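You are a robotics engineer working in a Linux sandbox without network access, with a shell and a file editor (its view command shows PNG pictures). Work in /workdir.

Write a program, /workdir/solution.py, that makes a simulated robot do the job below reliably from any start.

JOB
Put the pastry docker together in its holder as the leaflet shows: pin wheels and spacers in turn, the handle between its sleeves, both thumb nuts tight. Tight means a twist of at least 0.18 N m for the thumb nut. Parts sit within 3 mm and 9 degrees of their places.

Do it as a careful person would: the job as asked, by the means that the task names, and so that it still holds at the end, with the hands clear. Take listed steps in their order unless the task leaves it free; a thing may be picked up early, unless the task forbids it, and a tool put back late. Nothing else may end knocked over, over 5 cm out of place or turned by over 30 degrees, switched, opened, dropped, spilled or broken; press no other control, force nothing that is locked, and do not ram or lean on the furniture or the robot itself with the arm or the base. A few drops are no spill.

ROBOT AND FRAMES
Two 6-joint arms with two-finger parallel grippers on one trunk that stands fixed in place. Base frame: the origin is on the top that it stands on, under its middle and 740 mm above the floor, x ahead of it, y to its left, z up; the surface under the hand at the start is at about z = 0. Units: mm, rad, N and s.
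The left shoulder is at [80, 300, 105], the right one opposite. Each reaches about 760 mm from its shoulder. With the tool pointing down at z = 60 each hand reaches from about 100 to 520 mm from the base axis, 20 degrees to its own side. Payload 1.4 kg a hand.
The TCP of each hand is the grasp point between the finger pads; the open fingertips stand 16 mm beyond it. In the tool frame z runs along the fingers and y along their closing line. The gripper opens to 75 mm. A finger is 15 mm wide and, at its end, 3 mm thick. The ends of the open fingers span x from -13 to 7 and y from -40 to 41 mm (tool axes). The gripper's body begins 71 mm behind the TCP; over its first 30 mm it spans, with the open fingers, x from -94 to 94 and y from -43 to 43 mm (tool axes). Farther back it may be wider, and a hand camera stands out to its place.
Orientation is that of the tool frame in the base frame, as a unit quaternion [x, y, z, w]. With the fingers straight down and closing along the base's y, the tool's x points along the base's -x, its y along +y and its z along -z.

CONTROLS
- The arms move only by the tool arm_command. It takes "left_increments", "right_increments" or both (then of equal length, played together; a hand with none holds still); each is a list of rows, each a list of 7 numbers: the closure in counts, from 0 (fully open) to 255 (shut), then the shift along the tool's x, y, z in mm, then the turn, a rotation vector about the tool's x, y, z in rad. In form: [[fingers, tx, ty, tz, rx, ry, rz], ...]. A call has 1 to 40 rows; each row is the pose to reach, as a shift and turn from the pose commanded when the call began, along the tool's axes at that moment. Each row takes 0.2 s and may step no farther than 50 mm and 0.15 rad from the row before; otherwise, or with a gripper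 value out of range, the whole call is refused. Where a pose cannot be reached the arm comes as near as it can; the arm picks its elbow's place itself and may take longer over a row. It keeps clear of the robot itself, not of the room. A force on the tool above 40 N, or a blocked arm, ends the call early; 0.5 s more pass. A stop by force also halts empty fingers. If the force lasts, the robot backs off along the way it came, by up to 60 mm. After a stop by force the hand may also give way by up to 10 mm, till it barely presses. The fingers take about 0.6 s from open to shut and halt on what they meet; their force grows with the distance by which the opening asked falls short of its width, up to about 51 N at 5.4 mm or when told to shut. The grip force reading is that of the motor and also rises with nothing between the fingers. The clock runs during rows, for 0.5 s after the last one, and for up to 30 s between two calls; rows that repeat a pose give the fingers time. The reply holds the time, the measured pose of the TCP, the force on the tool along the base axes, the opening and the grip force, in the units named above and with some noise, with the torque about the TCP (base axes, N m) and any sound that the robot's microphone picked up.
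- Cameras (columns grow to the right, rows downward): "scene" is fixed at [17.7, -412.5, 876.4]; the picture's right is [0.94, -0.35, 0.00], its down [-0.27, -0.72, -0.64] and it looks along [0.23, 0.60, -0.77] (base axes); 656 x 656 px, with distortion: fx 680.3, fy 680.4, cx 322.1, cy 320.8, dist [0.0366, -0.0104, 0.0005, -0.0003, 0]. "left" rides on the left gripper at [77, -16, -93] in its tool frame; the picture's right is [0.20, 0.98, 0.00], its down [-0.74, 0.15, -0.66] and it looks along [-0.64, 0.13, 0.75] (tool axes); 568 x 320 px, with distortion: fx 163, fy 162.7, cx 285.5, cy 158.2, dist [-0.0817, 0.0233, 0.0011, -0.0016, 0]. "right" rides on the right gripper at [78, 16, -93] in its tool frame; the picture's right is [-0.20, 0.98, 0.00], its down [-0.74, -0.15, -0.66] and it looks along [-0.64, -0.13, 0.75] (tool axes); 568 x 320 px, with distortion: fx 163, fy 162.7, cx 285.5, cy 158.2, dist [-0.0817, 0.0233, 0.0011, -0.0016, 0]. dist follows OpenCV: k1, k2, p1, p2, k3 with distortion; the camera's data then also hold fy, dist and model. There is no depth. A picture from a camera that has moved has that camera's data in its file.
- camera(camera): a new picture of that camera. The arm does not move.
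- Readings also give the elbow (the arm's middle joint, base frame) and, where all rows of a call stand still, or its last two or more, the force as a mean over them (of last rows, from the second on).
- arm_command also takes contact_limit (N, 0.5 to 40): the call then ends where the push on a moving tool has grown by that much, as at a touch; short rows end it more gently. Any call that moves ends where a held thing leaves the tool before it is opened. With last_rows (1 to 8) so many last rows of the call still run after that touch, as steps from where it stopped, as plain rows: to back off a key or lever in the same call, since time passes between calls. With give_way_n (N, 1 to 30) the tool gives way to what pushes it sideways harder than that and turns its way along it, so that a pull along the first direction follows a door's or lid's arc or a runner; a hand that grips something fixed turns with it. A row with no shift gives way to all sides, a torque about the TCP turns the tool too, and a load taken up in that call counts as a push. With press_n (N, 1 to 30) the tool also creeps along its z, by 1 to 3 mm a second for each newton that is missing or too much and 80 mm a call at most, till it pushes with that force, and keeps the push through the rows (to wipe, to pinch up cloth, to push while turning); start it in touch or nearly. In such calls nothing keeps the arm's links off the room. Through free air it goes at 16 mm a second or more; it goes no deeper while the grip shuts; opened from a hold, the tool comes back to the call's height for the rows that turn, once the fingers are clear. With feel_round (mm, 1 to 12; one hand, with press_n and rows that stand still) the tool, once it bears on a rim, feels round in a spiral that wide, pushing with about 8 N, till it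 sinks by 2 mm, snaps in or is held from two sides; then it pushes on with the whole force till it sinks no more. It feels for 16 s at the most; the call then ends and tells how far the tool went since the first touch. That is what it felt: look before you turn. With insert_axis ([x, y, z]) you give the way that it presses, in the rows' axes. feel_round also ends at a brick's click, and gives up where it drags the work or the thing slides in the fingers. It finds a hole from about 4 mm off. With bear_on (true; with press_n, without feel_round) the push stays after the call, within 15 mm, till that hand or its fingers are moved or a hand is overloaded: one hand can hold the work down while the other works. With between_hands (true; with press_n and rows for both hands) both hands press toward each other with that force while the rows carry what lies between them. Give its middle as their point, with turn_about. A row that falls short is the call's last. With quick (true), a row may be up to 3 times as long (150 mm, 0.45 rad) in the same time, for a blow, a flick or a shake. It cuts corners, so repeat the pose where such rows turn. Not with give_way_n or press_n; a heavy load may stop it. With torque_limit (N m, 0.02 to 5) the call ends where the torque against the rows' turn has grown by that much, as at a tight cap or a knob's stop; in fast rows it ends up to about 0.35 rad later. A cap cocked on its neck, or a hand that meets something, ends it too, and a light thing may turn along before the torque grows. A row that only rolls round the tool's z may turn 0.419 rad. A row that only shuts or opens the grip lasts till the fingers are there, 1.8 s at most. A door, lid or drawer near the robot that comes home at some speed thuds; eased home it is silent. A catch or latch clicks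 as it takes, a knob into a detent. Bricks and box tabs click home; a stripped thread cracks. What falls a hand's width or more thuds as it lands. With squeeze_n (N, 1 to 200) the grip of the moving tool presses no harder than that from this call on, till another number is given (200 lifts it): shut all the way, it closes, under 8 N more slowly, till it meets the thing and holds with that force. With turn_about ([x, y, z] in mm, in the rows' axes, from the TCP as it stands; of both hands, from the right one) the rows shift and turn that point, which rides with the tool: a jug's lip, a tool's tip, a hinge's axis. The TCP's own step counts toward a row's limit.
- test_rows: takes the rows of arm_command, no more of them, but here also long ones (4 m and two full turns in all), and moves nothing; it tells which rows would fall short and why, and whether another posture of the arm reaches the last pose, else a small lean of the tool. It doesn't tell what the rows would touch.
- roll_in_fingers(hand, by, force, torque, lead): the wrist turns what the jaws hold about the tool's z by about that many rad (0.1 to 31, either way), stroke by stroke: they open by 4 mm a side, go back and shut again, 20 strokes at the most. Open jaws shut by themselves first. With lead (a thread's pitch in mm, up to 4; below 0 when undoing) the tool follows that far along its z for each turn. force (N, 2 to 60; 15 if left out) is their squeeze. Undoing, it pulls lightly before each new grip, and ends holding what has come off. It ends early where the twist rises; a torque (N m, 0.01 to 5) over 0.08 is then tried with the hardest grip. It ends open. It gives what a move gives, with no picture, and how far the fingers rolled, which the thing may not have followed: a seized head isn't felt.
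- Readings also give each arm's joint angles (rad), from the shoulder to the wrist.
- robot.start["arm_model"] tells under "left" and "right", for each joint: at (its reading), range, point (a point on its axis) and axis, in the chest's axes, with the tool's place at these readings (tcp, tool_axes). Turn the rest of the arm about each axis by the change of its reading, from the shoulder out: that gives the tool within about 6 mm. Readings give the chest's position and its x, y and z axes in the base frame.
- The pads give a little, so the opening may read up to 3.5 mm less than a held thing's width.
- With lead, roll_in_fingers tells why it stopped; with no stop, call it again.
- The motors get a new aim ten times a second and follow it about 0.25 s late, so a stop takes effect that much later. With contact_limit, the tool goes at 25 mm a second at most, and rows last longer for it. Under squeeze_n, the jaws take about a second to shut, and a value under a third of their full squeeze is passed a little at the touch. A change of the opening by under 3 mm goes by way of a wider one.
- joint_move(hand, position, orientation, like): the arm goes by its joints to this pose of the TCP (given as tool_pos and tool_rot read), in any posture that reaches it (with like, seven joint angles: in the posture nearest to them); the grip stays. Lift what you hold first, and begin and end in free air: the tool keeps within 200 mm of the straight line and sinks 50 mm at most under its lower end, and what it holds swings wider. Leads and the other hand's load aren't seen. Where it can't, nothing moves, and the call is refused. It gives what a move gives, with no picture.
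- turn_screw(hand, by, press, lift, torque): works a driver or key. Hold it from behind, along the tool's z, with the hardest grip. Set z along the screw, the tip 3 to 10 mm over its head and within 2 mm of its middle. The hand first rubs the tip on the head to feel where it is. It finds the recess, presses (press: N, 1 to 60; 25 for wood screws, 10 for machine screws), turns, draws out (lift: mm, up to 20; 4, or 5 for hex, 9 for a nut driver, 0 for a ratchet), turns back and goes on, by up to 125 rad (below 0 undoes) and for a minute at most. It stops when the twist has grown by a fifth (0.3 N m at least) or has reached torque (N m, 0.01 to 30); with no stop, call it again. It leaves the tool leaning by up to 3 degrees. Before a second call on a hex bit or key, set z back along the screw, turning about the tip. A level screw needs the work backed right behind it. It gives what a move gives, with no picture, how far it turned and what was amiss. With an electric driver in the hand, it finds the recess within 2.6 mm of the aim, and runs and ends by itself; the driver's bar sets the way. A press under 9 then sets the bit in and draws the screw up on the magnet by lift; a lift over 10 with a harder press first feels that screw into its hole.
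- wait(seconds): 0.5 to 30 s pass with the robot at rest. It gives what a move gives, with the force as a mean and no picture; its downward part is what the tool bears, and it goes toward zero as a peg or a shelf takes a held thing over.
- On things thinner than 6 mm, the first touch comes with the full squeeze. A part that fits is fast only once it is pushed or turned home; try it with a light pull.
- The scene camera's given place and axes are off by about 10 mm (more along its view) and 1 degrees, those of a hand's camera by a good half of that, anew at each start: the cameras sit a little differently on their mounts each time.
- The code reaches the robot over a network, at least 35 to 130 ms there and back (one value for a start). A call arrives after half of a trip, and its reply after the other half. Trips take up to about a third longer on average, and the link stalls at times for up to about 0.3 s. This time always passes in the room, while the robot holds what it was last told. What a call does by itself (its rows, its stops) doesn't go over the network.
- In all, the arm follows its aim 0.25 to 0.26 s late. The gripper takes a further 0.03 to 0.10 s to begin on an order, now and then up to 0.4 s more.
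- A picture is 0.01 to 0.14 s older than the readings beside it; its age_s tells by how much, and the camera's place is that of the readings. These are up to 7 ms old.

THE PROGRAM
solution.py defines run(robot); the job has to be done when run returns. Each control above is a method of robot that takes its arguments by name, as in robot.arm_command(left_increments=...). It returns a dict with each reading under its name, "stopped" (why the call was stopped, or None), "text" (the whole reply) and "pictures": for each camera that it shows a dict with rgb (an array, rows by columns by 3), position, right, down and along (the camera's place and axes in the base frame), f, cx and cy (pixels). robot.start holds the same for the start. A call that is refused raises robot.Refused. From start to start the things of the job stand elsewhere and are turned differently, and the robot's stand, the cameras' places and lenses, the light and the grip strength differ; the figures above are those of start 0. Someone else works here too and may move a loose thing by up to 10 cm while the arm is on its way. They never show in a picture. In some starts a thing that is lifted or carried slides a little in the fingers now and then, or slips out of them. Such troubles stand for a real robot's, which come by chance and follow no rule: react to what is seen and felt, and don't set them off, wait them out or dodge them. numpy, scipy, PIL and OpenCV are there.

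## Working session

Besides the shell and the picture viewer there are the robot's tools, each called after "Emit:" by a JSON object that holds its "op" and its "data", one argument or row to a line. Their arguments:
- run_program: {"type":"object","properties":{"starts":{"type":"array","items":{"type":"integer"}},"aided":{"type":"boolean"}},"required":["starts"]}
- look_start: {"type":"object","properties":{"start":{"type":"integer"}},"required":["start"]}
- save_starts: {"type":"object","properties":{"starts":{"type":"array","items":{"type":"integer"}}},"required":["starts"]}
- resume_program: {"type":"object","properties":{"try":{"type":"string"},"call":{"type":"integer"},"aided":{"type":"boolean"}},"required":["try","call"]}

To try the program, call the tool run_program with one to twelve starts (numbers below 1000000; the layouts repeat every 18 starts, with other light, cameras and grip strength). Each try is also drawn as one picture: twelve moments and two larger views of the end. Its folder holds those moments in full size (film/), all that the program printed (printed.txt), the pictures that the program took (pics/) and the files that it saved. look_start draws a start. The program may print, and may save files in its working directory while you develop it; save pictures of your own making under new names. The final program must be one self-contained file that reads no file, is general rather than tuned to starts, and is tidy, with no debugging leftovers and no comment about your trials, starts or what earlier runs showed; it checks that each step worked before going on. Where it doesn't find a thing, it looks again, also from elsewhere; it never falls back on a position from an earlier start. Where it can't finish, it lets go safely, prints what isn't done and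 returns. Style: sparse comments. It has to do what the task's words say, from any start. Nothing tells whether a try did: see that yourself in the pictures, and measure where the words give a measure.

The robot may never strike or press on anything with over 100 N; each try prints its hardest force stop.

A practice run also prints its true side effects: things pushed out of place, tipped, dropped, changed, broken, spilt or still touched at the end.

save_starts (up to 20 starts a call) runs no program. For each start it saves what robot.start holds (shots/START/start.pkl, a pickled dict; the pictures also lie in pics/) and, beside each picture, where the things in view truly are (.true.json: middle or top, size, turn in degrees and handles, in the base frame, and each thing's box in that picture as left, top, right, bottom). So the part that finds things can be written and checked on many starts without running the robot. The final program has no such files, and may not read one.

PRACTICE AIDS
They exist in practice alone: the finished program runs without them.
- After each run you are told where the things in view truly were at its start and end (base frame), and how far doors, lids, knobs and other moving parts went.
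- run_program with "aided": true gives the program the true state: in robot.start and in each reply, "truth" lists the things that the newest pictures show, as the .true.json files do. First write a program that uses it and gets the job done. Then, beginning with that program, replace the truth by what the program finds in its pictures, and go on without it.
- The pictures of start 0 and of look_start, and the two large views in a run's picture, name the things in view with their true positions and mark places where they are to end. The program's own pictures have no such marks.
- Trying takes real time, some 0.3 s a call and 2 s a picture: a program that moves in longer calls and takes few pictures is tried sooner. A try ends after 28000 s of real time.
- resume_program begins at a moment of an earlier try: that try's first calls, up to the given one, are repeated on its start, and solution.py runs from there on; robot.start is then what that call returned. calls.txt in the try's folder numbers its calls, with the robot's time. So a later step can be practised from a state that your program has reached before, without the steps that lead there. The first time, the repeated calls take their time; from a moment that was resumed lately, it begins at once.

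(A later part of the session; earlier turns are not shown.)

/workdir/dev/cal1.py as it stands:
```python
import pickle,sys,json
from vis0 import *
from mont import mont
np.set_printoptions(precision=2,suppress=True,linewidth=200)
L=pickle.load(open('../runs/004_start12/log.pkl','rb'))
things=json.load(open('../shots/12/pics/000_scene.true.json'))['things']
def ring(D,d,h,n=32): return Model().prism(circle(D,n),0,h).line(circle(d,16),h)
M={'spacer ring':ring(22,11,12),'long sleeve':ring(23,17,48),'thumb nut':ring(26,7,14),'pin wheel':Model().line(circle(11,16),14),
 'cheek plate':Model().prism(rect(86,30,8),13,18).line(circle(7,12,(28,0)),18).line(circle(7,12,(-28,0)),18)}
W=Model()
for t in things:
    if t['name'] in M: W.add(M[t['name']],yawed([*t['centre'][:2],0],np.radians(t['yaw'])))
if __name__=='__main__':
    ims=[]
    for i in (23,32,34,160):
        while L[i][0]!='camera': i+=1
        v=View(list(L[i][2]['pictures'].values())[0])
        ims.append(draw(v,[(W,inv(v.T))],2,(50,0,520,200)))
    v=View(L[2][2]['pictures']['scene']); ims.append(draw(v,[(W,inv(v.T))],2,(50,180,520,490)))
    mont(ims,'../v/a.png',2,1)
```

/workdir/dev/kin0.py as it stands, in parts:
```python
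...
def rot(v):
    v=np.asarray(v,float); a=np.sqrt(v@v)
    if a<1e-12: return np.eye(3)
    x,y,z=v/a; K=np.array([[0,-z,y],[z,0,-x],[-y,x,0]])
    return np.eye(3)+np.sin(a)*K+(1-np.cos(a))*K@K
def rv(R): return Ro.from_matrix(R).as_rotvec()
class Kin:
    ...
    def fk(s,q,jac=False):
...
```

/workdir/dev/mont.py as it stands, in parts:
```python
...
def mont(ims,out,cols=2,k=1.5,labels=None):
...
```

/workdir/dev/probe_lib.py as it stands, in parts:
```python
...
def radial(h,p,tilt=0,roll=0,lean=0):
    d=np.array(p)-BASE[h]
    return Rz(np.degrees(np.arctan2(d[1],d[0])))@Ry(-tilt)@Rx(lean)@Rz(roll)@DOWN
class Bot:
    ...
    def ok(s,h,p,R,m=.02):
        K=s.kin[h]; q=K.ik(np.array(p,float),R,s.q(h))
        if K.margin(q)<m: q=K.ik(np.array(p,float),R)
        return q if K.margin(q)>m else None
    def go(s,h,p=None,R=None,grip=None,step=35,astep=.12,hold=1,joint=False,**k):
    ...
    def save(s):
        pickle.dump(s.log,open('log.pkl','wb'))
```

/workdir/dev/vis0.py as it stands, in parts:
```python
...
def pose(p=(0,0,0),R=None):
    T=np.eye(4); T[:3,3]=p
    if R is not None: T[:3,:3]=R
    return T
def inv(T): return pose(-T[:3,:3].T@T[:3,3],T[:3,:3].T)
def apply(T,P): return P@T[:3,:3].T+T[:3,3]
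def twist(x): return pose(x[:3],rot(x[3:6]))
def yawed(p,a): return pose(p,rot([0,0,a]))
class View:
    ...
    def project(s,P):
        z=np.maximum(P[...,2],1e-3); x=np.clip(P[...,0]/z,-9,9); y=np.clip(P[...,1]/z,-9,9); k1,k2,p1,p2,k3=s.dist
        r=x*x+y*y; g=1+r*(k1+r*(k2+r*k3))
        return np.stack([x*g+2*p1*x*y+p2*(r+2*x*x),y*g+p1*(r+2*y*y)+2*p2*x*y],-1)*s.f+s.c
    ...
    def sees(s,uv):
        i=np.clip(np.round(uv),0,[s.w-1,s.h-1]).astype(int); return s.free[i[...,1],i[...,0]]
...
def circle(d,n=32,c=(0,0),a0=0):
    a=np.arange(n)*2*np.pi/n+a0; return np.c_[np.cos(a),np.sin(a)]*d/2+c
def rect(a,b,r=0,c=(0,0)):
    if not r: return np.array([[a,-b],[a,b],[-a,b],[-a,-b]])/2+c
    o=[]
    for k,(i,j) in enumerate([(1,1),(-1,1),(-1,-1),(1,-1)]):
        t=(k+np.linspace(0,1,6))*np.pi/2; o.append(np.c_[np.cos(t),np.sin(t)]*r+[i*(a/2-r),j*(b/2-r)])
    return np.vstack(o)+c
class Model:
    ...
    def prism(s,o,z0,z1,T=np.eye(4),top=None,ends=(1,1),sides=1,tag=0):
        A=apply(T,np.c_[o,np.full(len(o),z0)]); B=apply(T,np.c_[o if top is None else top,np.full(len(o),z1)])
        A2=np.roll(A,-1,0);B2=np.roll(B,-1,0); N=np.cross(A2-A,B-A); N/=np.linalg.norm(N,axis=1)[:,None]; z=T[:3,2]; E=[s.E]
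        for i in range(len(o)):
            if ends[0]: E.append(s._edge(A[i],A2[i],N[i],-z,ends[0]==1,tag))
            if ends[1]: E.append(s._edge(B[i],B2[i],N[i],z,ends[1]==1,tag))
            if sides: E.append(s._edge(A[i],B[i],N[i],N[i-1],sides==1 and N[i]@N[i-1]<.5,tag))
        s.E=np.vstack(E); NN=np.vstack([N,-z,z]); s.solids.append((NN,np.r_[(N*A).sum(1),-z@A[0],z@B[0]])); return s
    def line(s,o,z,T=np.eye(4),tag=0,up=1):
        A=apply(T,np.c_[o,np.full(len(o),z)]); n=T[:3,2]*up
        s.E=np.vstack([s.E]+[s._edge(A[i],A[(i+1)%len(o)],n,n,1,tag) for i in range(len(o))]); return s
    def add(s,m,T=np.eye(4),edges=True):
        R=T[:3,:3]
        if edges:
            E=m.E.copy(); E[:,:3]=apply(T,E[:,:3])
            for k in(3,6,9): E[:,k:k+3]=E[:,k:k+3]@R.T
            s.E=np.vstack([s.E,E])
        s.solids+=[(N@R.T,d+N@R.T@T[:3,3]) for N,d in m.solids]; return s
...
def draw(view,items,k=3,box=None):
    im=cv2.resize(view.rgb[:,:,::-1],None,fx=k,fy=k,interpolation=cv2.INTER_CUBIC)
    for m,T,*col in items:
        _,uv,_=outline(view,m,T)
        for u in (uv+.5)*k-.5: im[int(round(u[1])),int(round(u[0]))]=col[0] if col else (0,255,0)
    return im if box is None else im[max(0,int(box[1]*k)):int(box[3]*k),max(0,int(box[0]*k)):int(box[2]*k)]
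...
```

View /workdir/v/a.png

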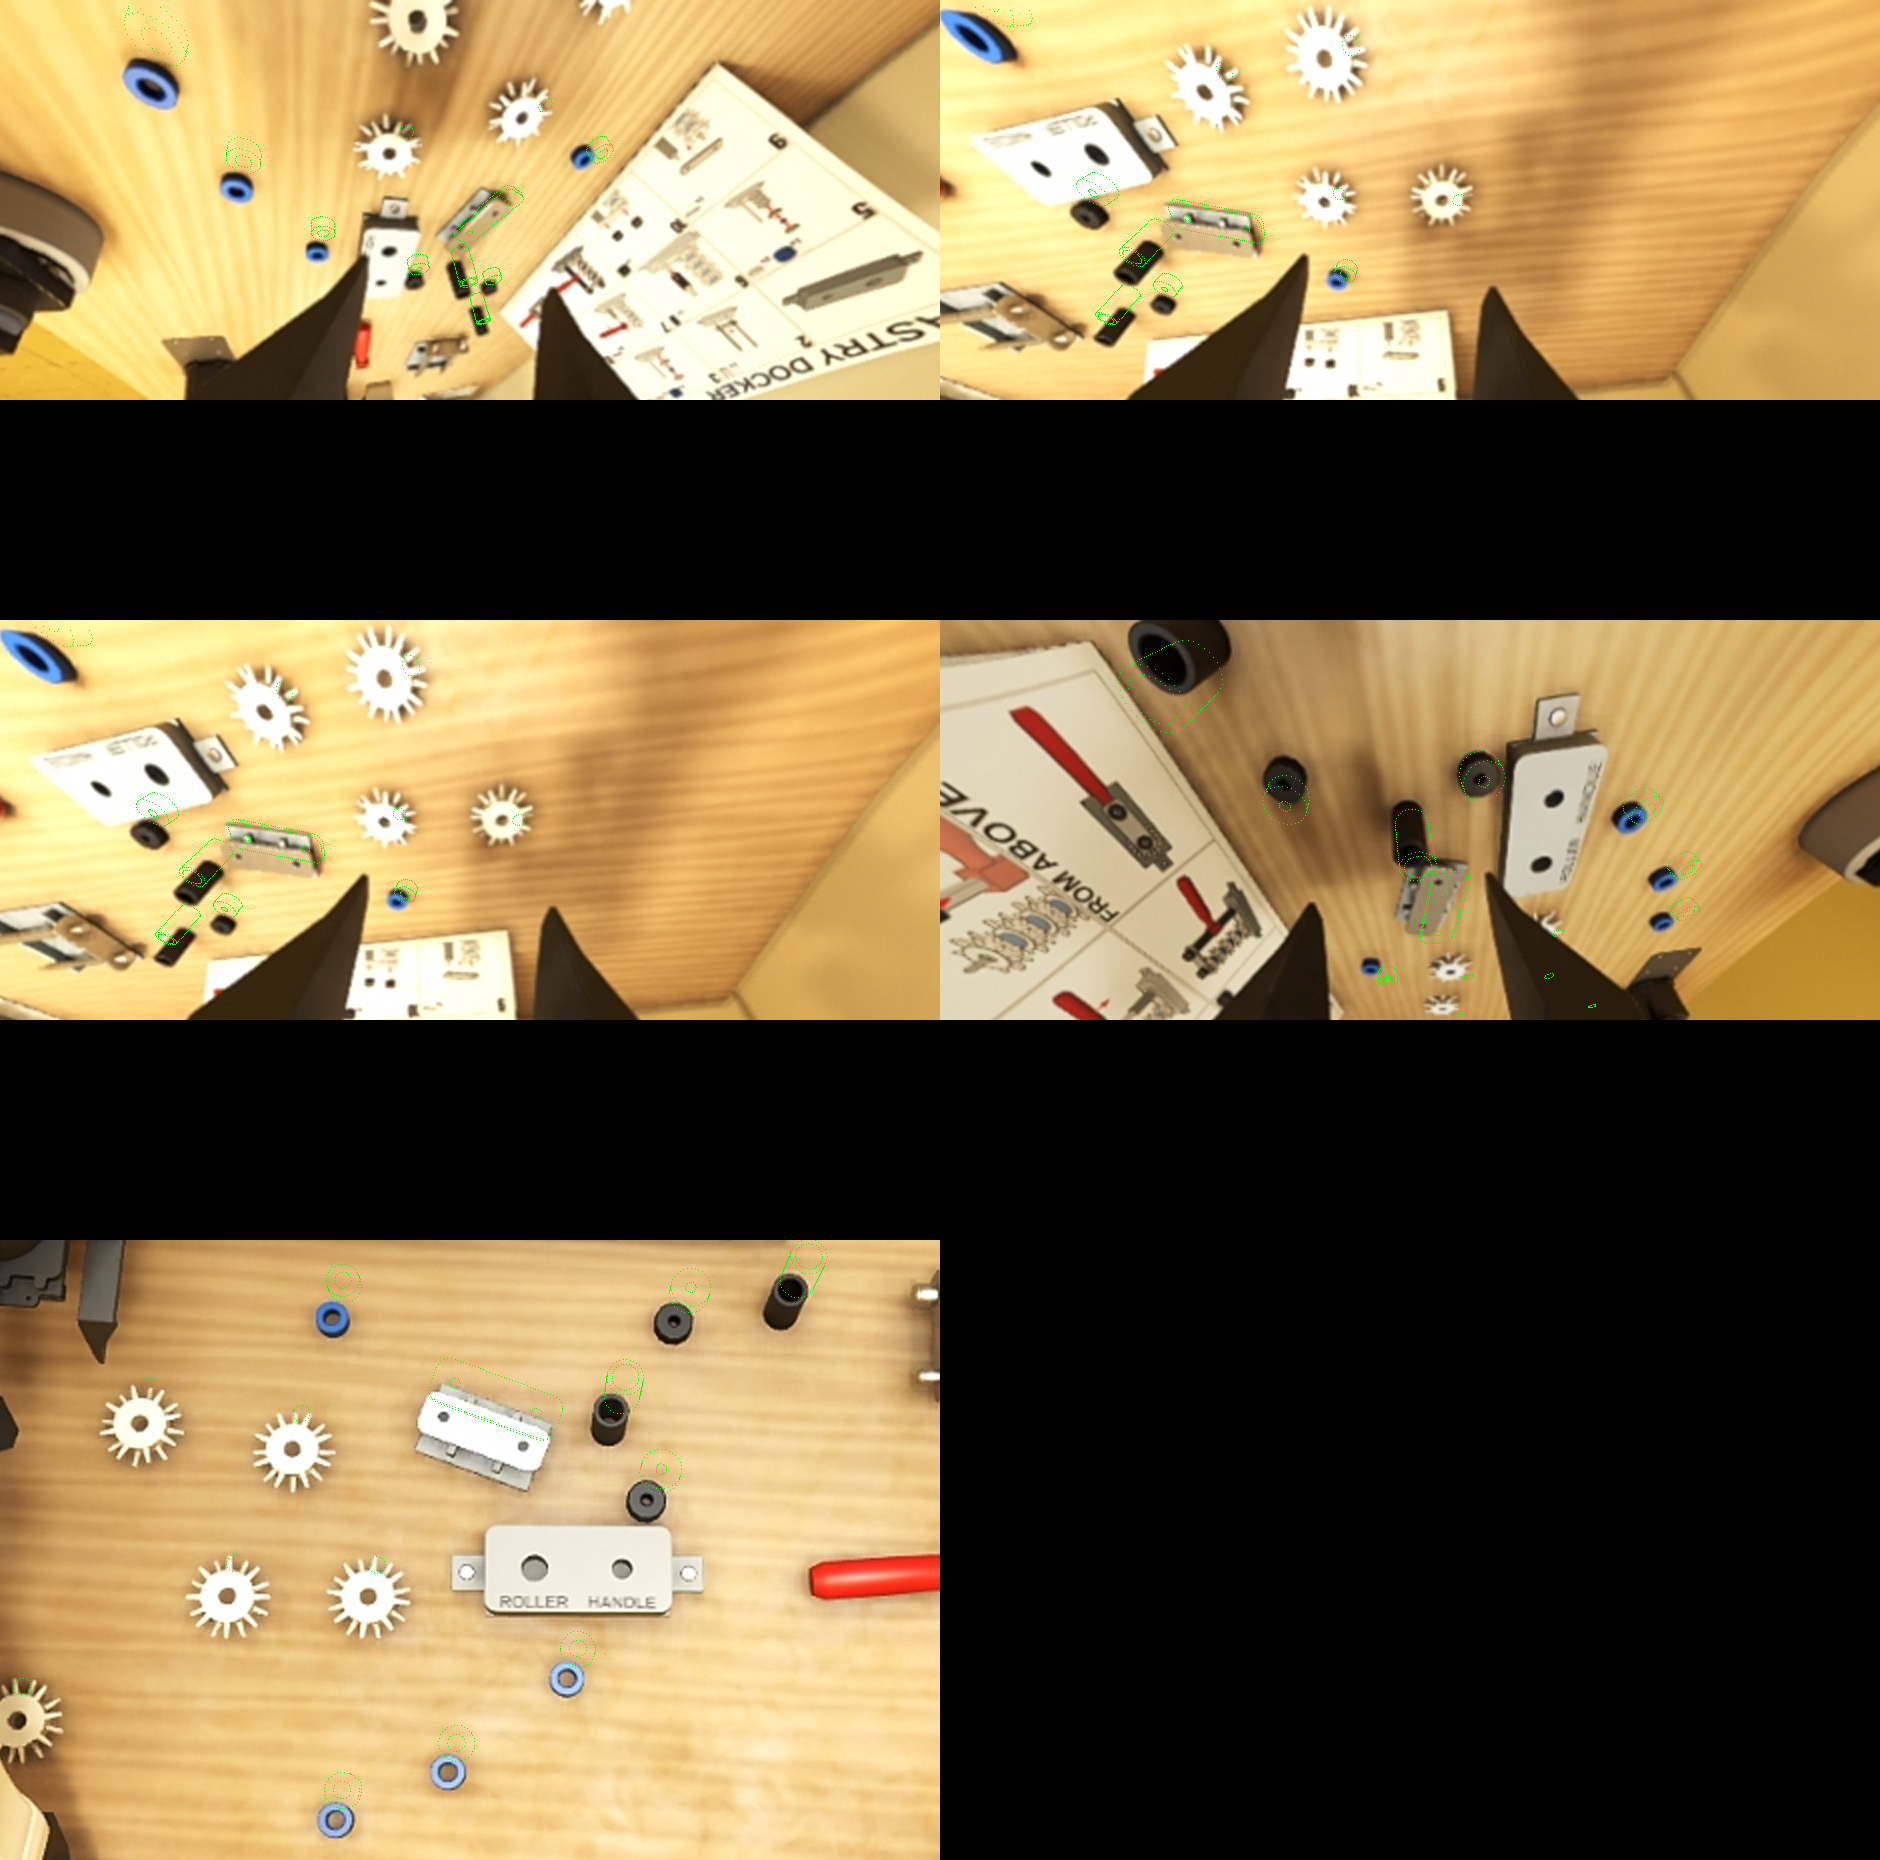

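```bash
cd /workdir/dev; cat > cal2.py <<'EOF'
from cal1 import *
from kin0 import *
from scipy.optimize import least_squares
S=L[0][2]; K={h:Kin(S['arm_model'][h],np.array([0,0,105.])) for h in('left','right')}
def handmask(views):
    m=np.median([v.rgb.max(2) for v in views[::3]],0)<75
    n,lab=cv2.connectedComponents(m.astype(np.uint8)); m=lab==lab[310,284]
    m=cv2.morphologyEx(m.astype(np.uint8),cv2.MORPH_CLOSE,np.ones((15,15)))
    return cv2.dilate(m,np.ones((7,7)))==0
D={'left':[],'right':[]}; last=S
for i,(n,k,r) in enumerate(L):
    if 'left_tool_pos' in r: last=r
    if n=='camera' and k['camera']!='scene':
        h=k['camera']; v=View(r['pictures'][h]); v.i=i; v.q=np.array(last[h+'_joint angles'])[[0,1,3,4,5,6]]
        v.tool=pose(last[h+'_tool_pos'],Ro.from_quat(last[h+'_tool_rot']).as_matrix()); v.F=np.r_[last[h+'_contact_force'],last[h+'_wrist_torque']]; D[h].append(v)
SP=np.array([t['centre'] for t in things if t['name']=='spacer ring']); BL=np.array([t['centre'] for t in things if t['name'] in('long sleeve','thumb nut')])
def blobs(m):
    n,lab,st,c=cv2.connectedComponentsWithStats(m.astype(np.uint8)); return c[1:][(st[1:,4]>12)&(st[1:,4]<2500)]
def model(h,v,x):
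    A=pose(*K[h].fk(v.q)); B=pose(*K[h].fk(v.q+x[:6])); return B@inv(A)@v.T@twist(x[6:12])
out={}
for h in D:
    fm=handmask(D[h]); m=np.array([np.r_[(inv(v.tool)@v.T)[:3,3],np.degrees(rv((inv(v.tool)@v.T)[:3,:3]))] for v in D[h]]); print(h,'mount',m.mean(0),m.std(0))
    for v in D[h]:
        v.free&=fm; I=v.img; v.blue=blobs((I[...,2]>I[...,0]*1.15+5)&v.free); v.black=blobs((I.max(2)<70)&v.free&(I[...,2]<I[...,0]*1.1))
    x=np.zeros(12)
    for gate in(30,20,10,5,4):
        obs=[]
        for v in D[h]:
            T=inv(model(h,v,x))
            for P,B in((SP,v.blue),(BL,v.black))[:1 if gate>10 else 2]:
                if not len(B): continue
                Pc=apply(T,P); uv=v.project(Pc); d=np.linalg.norm(uv[:,None]-B,axis=2)
                for a in range(len(P)):
                    j=d[a].argmin()
                    if Pc[a,2]>30 and d[a,j]<gate and d[:,j].argmin()==a and v.sees(uv[a]): obs.append((v,P[a],B[j]))
        def res(x):
            T={v.i:inv(model(h,v,x)) for v in D[h]}
            return np.r_[np.concatenate([v.project(apply(T[v.i],P))-b for v,P,b in obs]),x/np.r_[[.1]*6,[5]*3,[.03]*3]]
        r=least_squares(res,x,loss='soft_l1',x_scale=np.r_[[.1]*6,[5]*3,[.03]*3]); x=r.x
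        print(h,gate,len(obs),np.median(np.abs(r.fun)),np.degrees(x[:6]),x[6:9],np.degrees(x[9:]))
    for v in D[h]: v.est=model(h,v,x)
    out[h]=x
pickle.dump(D,open('D4.pkl','wb'))
EOF
python3 cal2.py
```

```text
left mount [ 77.29 -16.84 -93.32 -34.3  -27.98  74.82] [0.51 0.23 0.23 0.06 0.06 0.05]
left 30 121 0.8791125332639922 [-0.29  1.23 -0.28  1.31  1.53 -3.41] [ 3.96  3.45 -0.37] [-0.21  0.79  0.54]
left 20 133 1.0109307914563814 [-0.38  0.67  0.03  1.22  1.43 -3.54] [ 4.69  2.23 -0.01] [-0.27  0.73  0.35]
left 10 317 0.9969106500150957 [-0.49  0.14  0.38  0.94  1.11 -3.39] [ 6.33  0.97 -0.82] [-0.34  0.53  0.48]
left 5 296 0.9399364858122894 [-0.48  0.07  0.3   1.07  1.12 -3.49] [ 5.99  0.19 -0.48] [-0.4   0.63  0.38]
left 4 283 0.8953031989142772 [-0.47  0.11  0.3   1.05  1.15 -3.53] [ 5.94  0.31 -0.54] [-0.39  0.64  0.33]
right mount [ 78.15  15.26 -93.58 -29.5  -36.29  96.93] [0.69 0.43 0.29 0.06 0.07 0.05]
right 30 156 0.4703219678510848 [ 0.24  0.35  0.68 -1.67 -0.4  -3.11] [  3.49   5.78 -10.6 ] [ 0.08  1.05 -1.48]
right 20 167 0.4766410122695106 [ 0.23  0.33  0.63 -1.6  -0.41 -3.26] [  3.32   5.65 -10.43] [ 0.09  1.03 -1.34]
right 10 346 0.540056340298193 [ 0.23  0.77 -0.16 -0.93 -0.47 -3.08] [  5.51   4.63 -11.05] [-0.28  0.75 -1.87]
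right 5 343 0.5298930289324773 [ 0.22  0.78 -0.19 -0.89 -0.47 -2.99] [  5.36   4.52 -11.01] [-0.3   0.81 -1.95]
right 4 337 0.5201511126064418 [ 0.22  0.77 -0.2  -0.87 -0.46 -3.02] [  5.45   4.32 -10.93] [-0.33  0.8  -1.93]
```

```bash
cd /workdir/dev; cat > crops.py <<'EOF'
from cal1 import *
D=pickle.load(open('D4.pkl','rb'))
def best(P,rad,n=3):
    c=[]
    for h in D:
        for v in D[h]:
            Pc=apply(inv(v.est),np.array(P,float)); uv=v.project(Pc)
            if Pc[2]>30 and v.sees(uv) and abs(uv[0]-284)<190 and uv[1]>rad*120/Pc[2]: c.append((np.linalg.norm(Pc),v.i,v,uv,Pc[2]))
    c.sort(key=lambda x:x[:2]); o=[]; last=-9
    for d,i,v,uv,z in c:
        if abs(d-last)<2: continue
        last=d; s=rad*163/z*1.2; k=200/s
        o.append(cv2.warpAffine(v.rgb[:,:,::-1],np.array([[k,0,200-k*uv[0]],[0,k,200-k*uv[1]]]),(400,400),flags=cv2.INTER_CUBIC))
        if len(o)==n: break
    return o
ims=best([278,-30,20],75,4)+best([361,157,7],28,2)+best([263,105,7],28,2)+best([328,-75,7],16,2)+best([450,-94,7],16,2)+best([281,-251,12],70,2)+best([372,32,16],45,2)
mont(ims,'../v/a.png',4,1)
EOF
python3 crops.py
```

```text
(no output)
```

View /workdir/v/a.png

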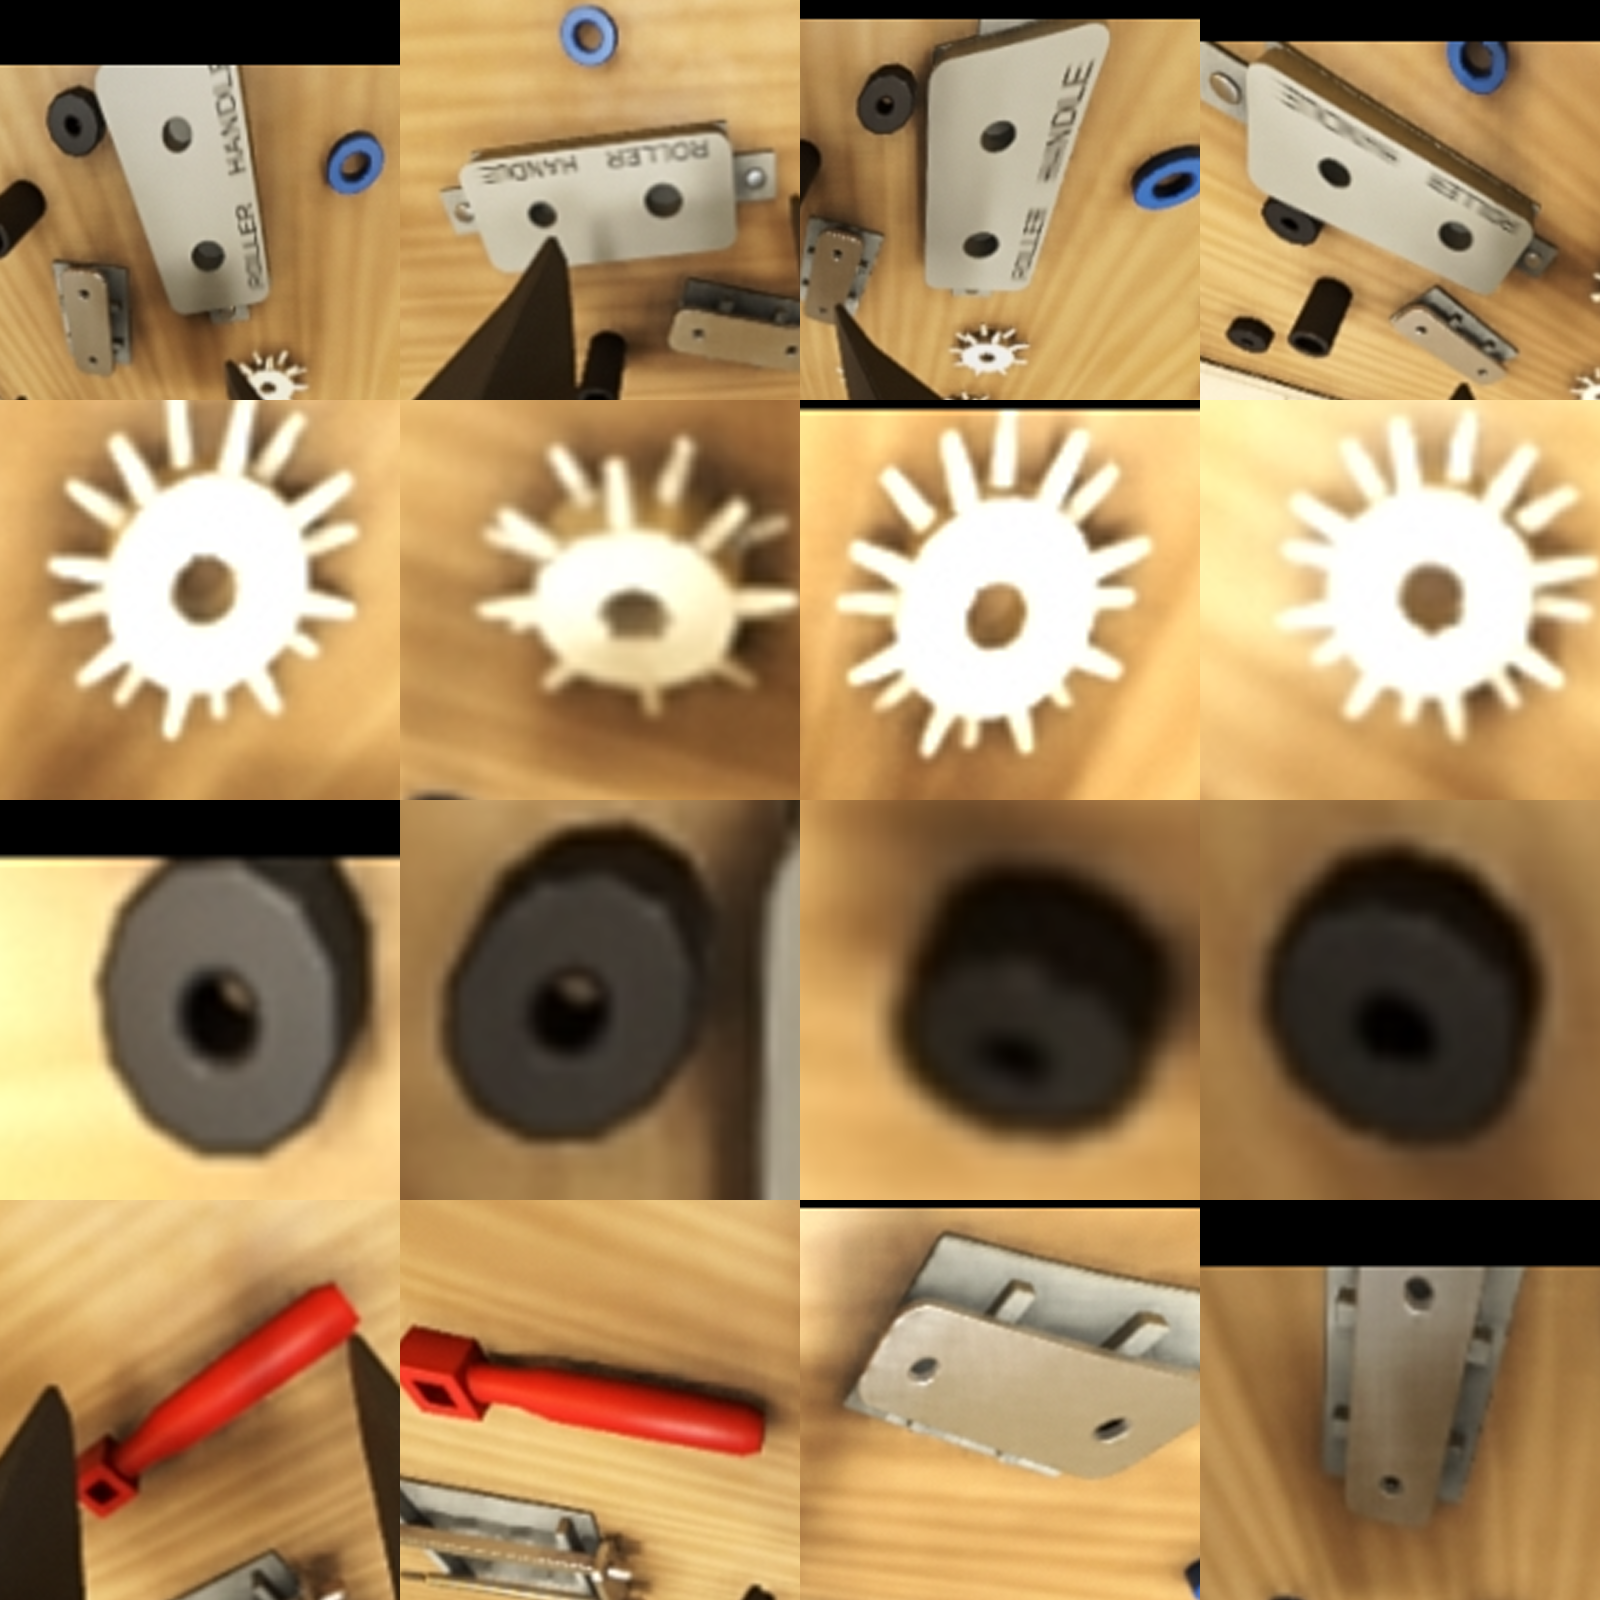

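```bash
cd /workdir/dev; cat > p3.py <<'EOF'
def run(robot):
    b=Bot(robot); rng=np.random.default_rng(2); b.verbose=False
    def views(h,P,n,zmin,dist):
        got=0
        for tries in range(3000):
            R=radial(h,P,rng.uniform(-25,45),rng.uniform(-110,110),rng.uniform(-25,25))
            cam=np.array([77.5,16 if h=='right' else -16,-93]); a=np.radians(rng.uniform(8,32))
            p=np.array(P)-R@(cam+rng.uniform(*dist)*np.array([-np.sin(a),0,np.cos(a)]))
            if p[2]<zmin or (p+R@cam)[2]<85 or p[0]>465 or abs(p[1])>400 or b.ok(h,p,R,.03) is None: continue
            if (p+R@np.array([-45,0,-85]))[0]>500: continue
            if not b.go(h,b.cmd[h][0]+[0,0,25]): pass
            if not b.go(h,p+[0,0,25],R): continue
            b.go(h,p,R); b.cam(h); got+=1
            if got==n: break
    try:
        b.go('left',[200,480,140],radial('left',[200,480,0]))
        for g in (0,60,120,180,220,255,0):
            b.go('left',grip=g,hold=4); b.go('right',grip=g,hold=4); b.cam('left'); b.cam('right')
        views('right',[437,-329,24],16,72,(120,190))
        views('right',[437,-265,24],5,75,(120,170))
        views('right',[281,-290,12],8,60,(120,180))
        views('right',[278,-30,25],10,85,(120,190))
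        views('right',[372,32,16],5,85,(140,190))
    finally:
        b.save()
EOF
cat probe_lib.py p3.py > ../solution.py
```

```text
(no output)
```

Emit:
{"op": "run_program", "data": {
  "starts": [12]
}}

```text
start 12: the program ran to its end; ended at 253 s after 206 calls; force stops 0; side effects: none; picture: runs/005_start12/film.png
truly, at the start (base frame, mm): docker frame middle [437.0, -329.0, 24.0], turned -180.0 degrees; pin wheel middle [263.0, 105.0, 7.0], turned 105.0 degrees; spacer ring middle [152.0, 52.0, 6.0], turned 36.0 degrees; pin wheel middle [263.0, 195.0, 7.0], turned 113.0 degrees; spacer ring middle [212.0, -23.0, 6.0], turned -69.0 degrees; pin wheel middle [183.0, 323.0, 7.0], turned 122.0 degrees; spacer ring middle [122.0, 122.0, 6.0], turned 68.0 degrees; pin wheel middle [378.0, 257.0, 7.0], turned 82.0 degrees; spacer ring middle [452.0, 134.0, 6.0], turned 170.0 degrees; pin wheel middle [361.0, 157.0, 7.0], turned -180.0 degrees; long sleeve middle [379.0, -50.0, 24.0], turned 80.0 degrees; long sleeve middle [460.0, -166.0, 24.0], turned 17.0 degrees; docker handle middle [281.0, -251.0, 12.0], turned 95.0 degrees; cheek plate middle [372.0, 32.0, 16.0], turned -110.0 degrees; thumb nut middle [450.0, -94.0, 7.0], turned 72.0 degrees; thumb nut middle [328.0, -75.0, 7.0], turned 128.0 degrees
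truly, at the end (base frame, mm): docker frame middle [437.0, -329.0, 24.0], turned -180.0 degrees; pin wheel middle [263.0, 105.0, 7.0], turned 105.0 degrees; spacer ring middle [152.0, 52.0, 6.0], turned 36.0 degrees; pin wheel middle [263.0, 195.0, 7.0], turned 113.0 degrees; spacer ring middle [212.0, -23.0, 6.0], turned -69.0 degrees; pin wheel middle [183.0, 323.0, 7.0], turned 122.0 degrees; spacer ring middle [122.0, 122.0, 6.0], turned 68.0 degrees; pin wheel middle [378.0, 257.0, 7.0], turned 82.0 degrees; spacer ring middle [452.0, 134.0, 6.0], turned 170.0 degrees; pin wheel middle [361.0, 157.0, 7.0], turned -180.0 degrees; long sleeve middle [460.0, -166.0, 24.0], turned 17.0 degrees; docker handle middle [281.0, -251.0, 12.0], turned 95.0 degrees; cheek plate middle [372.0, 32.0, 16.0], turned -110.0 degrees; thumb nut middle [450.0, -94.0, 7.0], turned 72.0 degrees; thumb nut middle [328.0, -75.0, 7.0], turned 128.0 degrees; small drying board middle [372.0, 32.0, 7.0], turned -110.0 degrees
UNREACHABLE [ 397.7 -297.9  155.9]
UNREACHABLE [397.86   1.71 111.12]
UNREACHABLE [368.78  50.32 120.18]
```

```bash
cd /workdir; ls runs/005*/pics/*.png | xargs -n1 basename | tr '\n' ' '; python3 dev/mont.py 5 4 1.5 130,0,450,200 30-115
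```

```text
000_left.png 000_right.png 000_scene.png 005_left.png 006_right.png 009_left.png 010_right.png 014_left.png 015_right.png 019_left.png 020_right.png 023_left.png 024_right.png 028_left.png 029_right.png 033_left.png 034_right.png 037_right.png 042_right.png 047_right.png 052_right.png 057_right.png 061_right.png 067_right.png 071_right.png 076_right.png 081_right.png 086_right.png 091_right.png 096_right.png 101_right.png 105_right.png 110_right.png 114_right.png 119_right.png 124_right.png 129_right.png 133_right.png 138_right.png 142_right.png 147_right.png 151_right.png 156_right.png 160_right.png 165_right.png 169_right.png 174_right.png 178_right.png 182_right.png 187_right.png 191_right.png 196_right.png 200_right.png 205_right.png 209_right.png 214_right.png 218_right.png 222_right.png 229_right.png 233_right.png 238_right.png 
```

View /workdir/v/a.png

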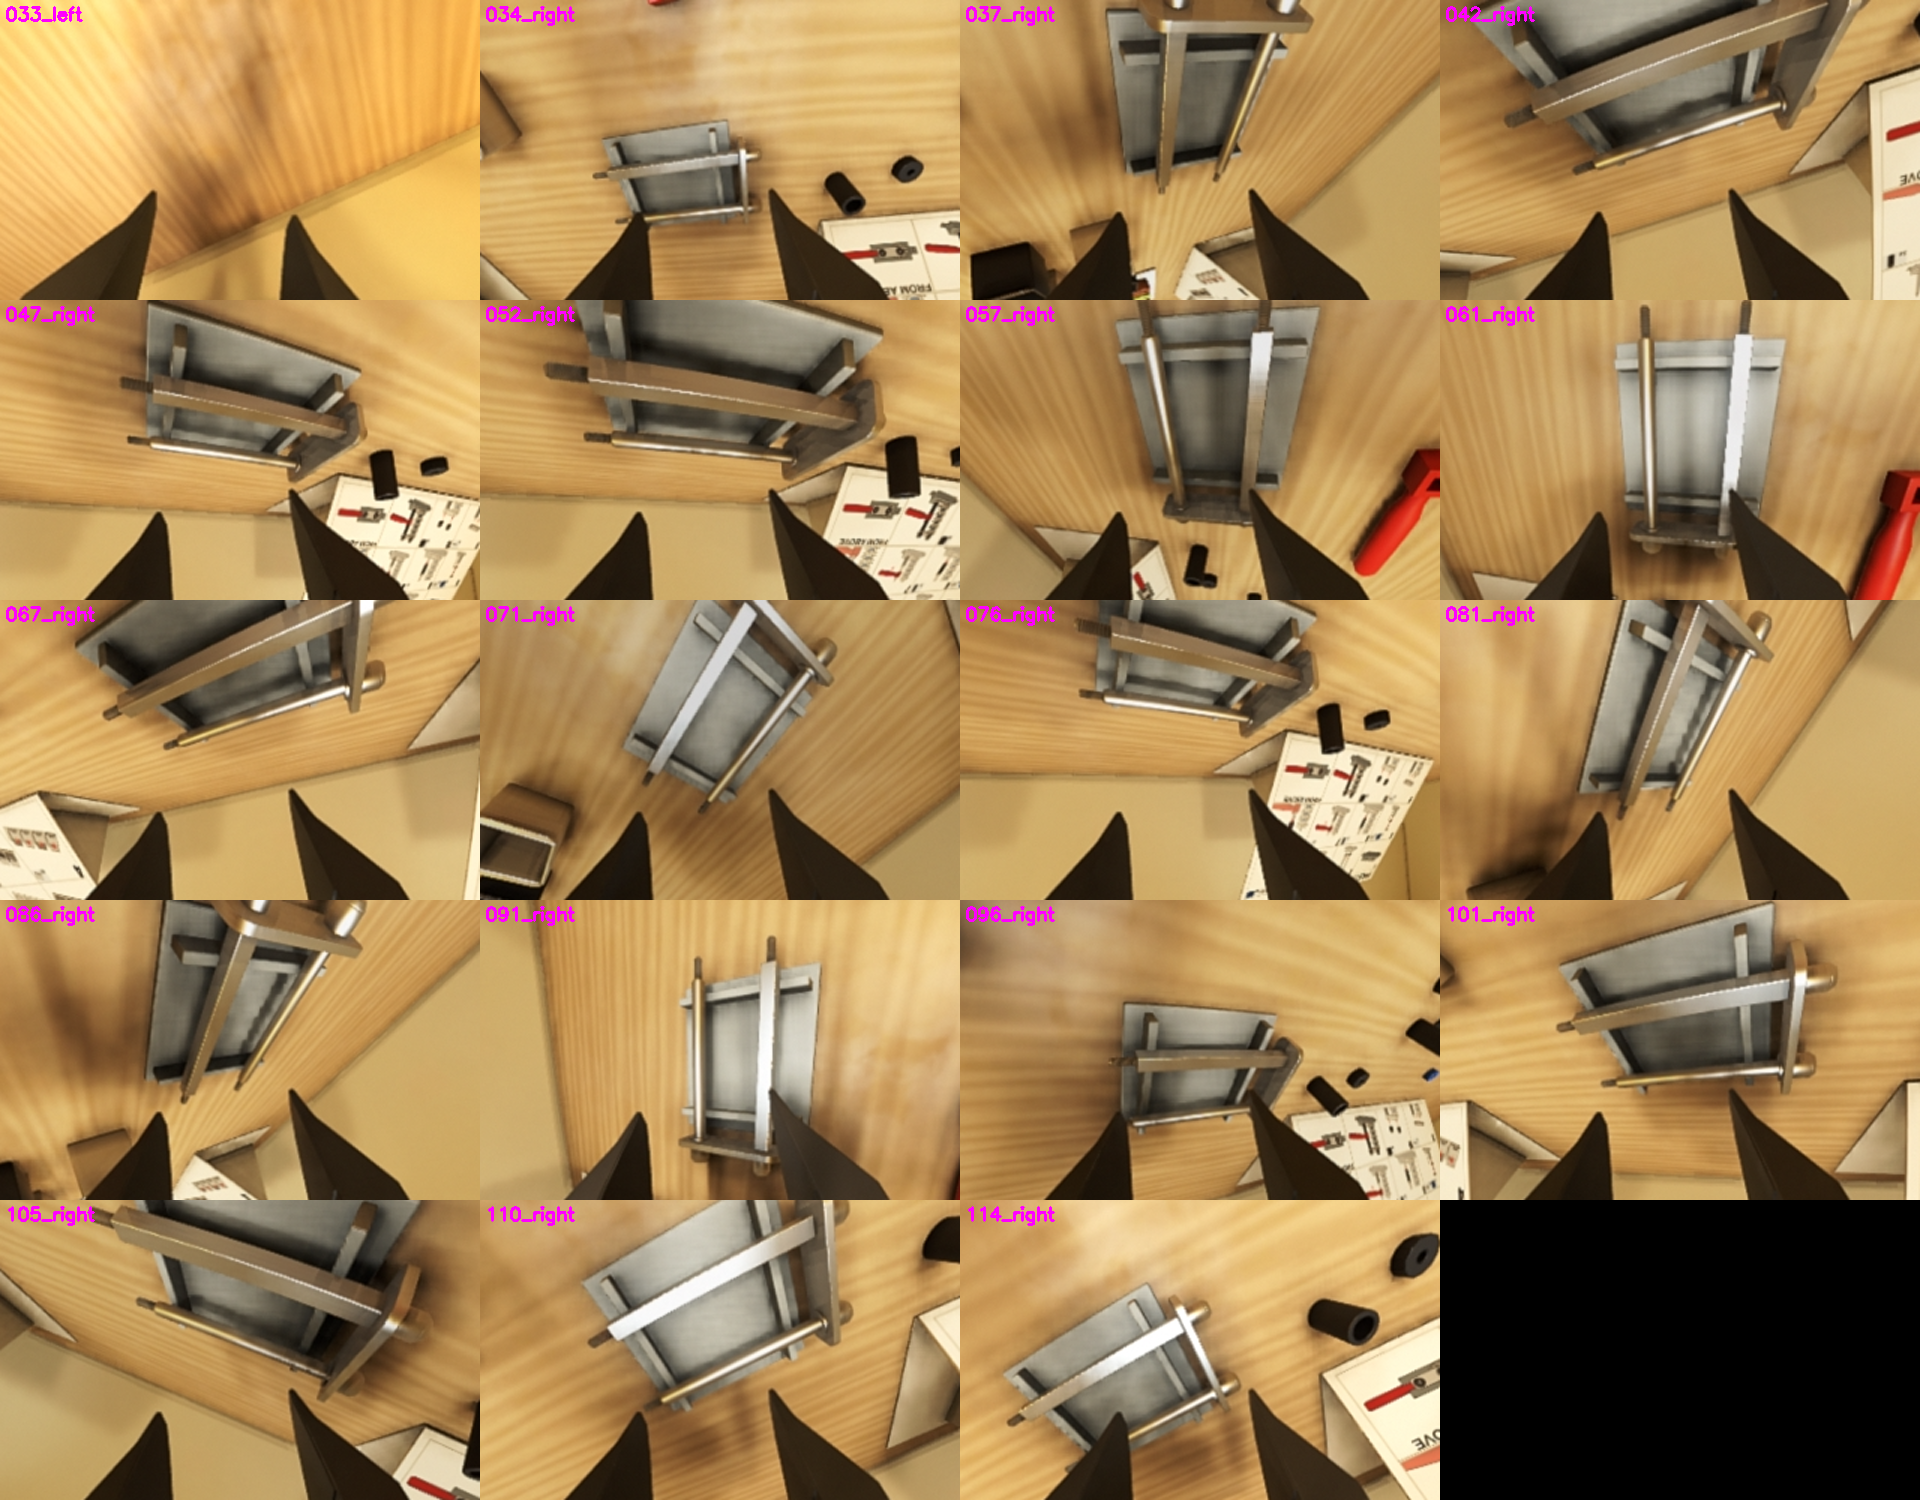

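```bash
cd /workdir/dev; cat > ba.py <<'EOF'
import pickle,sys,json,glob
from vis0 import *
from kin0 import *
from mont import mont
import vis0
np.set_printoptions(precision=2,suppress=True,linewidth=200)
things=json.load(open('../shots/12/pics/000_scene.true.json'))['things']
class FModel(Model):
    rec=None; pos=0; mode=None
    def _edge(s,a,b,n1,n2,sharp,tag,n=None):
        if FModel.mode=='rec':
            n=max(1,int(round(np.linalg.norm(b-a)/s.step))); FModel.rec.append(n)
        elif FModel.mode=='play': n=FModel.rec[FModel.pos]; FModel.pos+=1
        return Model._edge(s,a,b,n1,n2,sharp,tag,n)
def ring(D,d,h,n=32): return FModel().prism(circle(D,n),0,h).line(circle(d,16),h)
ALONGX=pose(R=rot([0,np.pi/2,0]))
def wheel(P):
    m=FModel().prism(circle(P['w_D'],32),0,14).line(circle(P['w_d'],16),14)
    for k in range(16):
        T=yawed([0,0,7+P['w_z']*(1 if k%2 else -1)],k*np.pi/8)@ALONGX
        m.prism(circle(P['w_p0'],8),P['w_D']/2,P['w_R'],T,top=circle(P['w_p1'],8),ends=(0,2),sides=2)
    return m
def plate(P): return FModel().prism(rect(86,30,P['p_r']),0,5).line(circle(P['p_d'],12,(P['p_s']/2,0)),5).line(circle(P['p_d'],12,(-P['p_s']/2,0)),5)
def holder(P):
    m=FModel().prism(rect(P['h_L'],P['h_W'],P['h_r']),3,P['h_H'],ends=(0,1)).prism(rect(P['h_L'],P['h_W']),0,P['h_t'],ends=(2,1))
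    m.line(circle(P['h_d1'],20,(-P['h_s']/2+P['h_o'],P['h_oy'])),P['h_H']).line(circle(P['h_d2'],20,(P['h_s']/2+P['h_o'],P['h_oy'])),P['h_H'])
    m.prism(rect(P['h_tL'],P['h_tW']),0,P['h_t'],ends=(2,1))
    return m
def frame(P):
    m=FModel().prism(rect(86,30,P['p_r']),0,5); s=P['f_s']/2
    m.prism(circle(P['f_d'],24,(-s,0)),5,P['f_l']).prism(rect(P['f_a'],P['f_a'],0,(s,0)),5,P['f_l'])
    for x,d in((-s,P['f_d1']),(s,P['f_d2'])):
        m.prism(circle(P['f_sd'],16,(x,0)),P['f_l'],P['f_top'],ends=(0,1))
        m.prism(circle(d,20,(x,0)),-P['f_fl'],0,ends=(2,1))
        m.prism(circle(d*P['f_k'],20,(x,0)),-P['f_bot'],-P['f_fl'],top=circle(d,20,(x,0)),ends=(2,2))
    return m
def handle(P):
    m=FModel().prism(rect(P['g_a'],P['g_b']),0,P['g_h']).line(rect(P['g_d'],P['g_d']),P['g_h']); T=pose([0,0,P['g_z']])@ALONGX
    xs=[P['g_a']/2,P['g_x1'],P['g_x2'],P['g_x3'],P['g_x4'],P['g_x5']]; ds=[P['g_d0'],P['g_d1'],P['g_d2'],P['g_d3'],P['g_d4'],P['g_d5']]
    for i in range(5): m.prism(circle(ds[i],24),xs[i],xs[i+1],T,top=circle(ds[i+1],24),ends=(0,2 if i==4 else 0),sides=2)
    return m
P=dict(s_D=22,s_d=11,l_D=23,l_d=17,n_D=26,n_d=7,w_D=32,w_d=11,w_z=3,w_p0=4,w_p1=2.5,w_R=27,p_r=8,p_d=7,p_s=55,h_L=116,h_W=54,h_r=6,h_H=24,h_t=3,h_d1=16,h_d2=13,h_s=55,h_o=0,h_oy=0,h_tL=160,h_tW=22,
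 f_s=55,f_d=10,f_a=11,f_l=128,f_sd=6,f_top=144,f_d1=14,f_d2=11.5,f_fl=10,f_k=.55,f_bot=14,
 g_a=24,g_b=24,g_h=22,g_d=12,g_z=12,g_x1=25,g_x2=45,g_x3=90,g_x4=122,g_x5=130,g_d0=15,g_d1=16,g_d2=22,g_d3=25,g_d4=23,g_d5=17)
BUILD={'spacer ring':('s',lambda P:ring(P['s_D'],P['s_d'],12)),'long sleeve':('l',lambda P:ring(P['l_D'],P['l_d'],48)),'thumb nut':('n',lambda P:ring(P['n_D'],P['n_d'],14,12)),
 'pin wheel':('w',wheel),'cheek plate':('p',plate),'holder':('h',holder),'docker frame':('fp',frame),'docker handle':('g',handle)}
OBJ=[]
for t in things:
    T=yawed([*t['centre'][:2],0],np.radians(t['yaw'])); n=t['name']
    if n=='cheek plate': T[2,3]=13
    if n=='docker handle': T=T@pose([-59,0,0])
    if n=='docker frame': T=yawed(t['centre'],np.radians(t['yaw']))@pose(R=rot([-np.pi/2,0,0]))@pose([0,0,-65])
    OBJ.append([n,T,T.copy()])
T=yawed([277,-29,0],-np.pi/2); OBJ.append(['holder',T,T.copy()])
def loadviews(run,cams=('left','right')):
    L=pickle.load(open(glob.glob(f'/workdir/runs/{run:03d}_*')[0]+'/log.pkl','rb')); out=[]; last=L[0][2]
    for i,(n,k,r) in enumerate(L):
        if 'left_tool_pos' in r: last=r
        if n=='camera' and k['camera'] in cams:
            h=k['camera']; v=View(r['pictures'][h]); v.i=(run,i); v.hand=h; v.q=np.array(last[h+'_joint angles'])[[0,1,3,4,5,6]]; v.width=last[h+'_grip_width']
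            v.tool=pose(last[h+'_tool_pos'],Ro.from_quat(last[h+'_tool_rot']).as_matrix()); v.F=np.r_[last[h+'_contact_force'],last[h+'_wrist_torque']]; v.truth=r.get('truth'); out.append(v)
    return out,L
if __name__=='__main__':
    D=pickle.load(open('D4.pkl','rb')); V,L=loadviews(4); V+=[v for v in loadviews(5)[0] if v.i[1]>30]
    K={h:Kin(L[0][2]['arm_model'][h],np.array([0,0,105.])) for h in D}
    X={'left':np.r_[np.radians([-0.47,0.11,0.3,1.05,1.15,-3.53]),5.94,0.31,-0.54,np.radians([-0.39,0.64,0.33])],'right':np.r_[np.radians([0.22,0.77,-0.2,-0.87,-0.46,-3.02]),5.45,4.32,-10.93,np.radians([-0.33,0.8,-1.93])]}
    for v in V:
        h=v.hand; x=X[h]; v.free=D[h][0].free; v.est=pose(*K[h].fk(v.q+x[:6]))@inv(pose(*K[h].fk(v.q)))@v.T@twist(x[6:]); v.prior=v.est.copy()
    pickle.dump((V,P,OBJ),open('ba0.pkl','wb'))
    W=Model()
    for n,T,_ in OBJ: W.add(BUILD[n][1](P),T)
    ims=[draw(v,[(W,inv(v.est))],3,(130,0,450,200)) for v in V if v.i in[(5,42),(5,78),(5,130),(5,150),(5,166),(4,34)]]
    mont(ims,'../v/a.png',2,1); print([v.i[1] for v in V if v.i[0]==5])
EOF
python3 ba.py
```

```text
[32, 36, 40, 44, 48, 52, 56, 60, 64, 68, 72, 76, 80, 84, 88, 92, 96, 100, 104, 108, 112, 116, 120, 124, 128, 132, 136, 140, 144, 148, 152, 156, 160, 164, 168, 172, 176, 180, 184, 188, 192, 198, 202, 206]
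```

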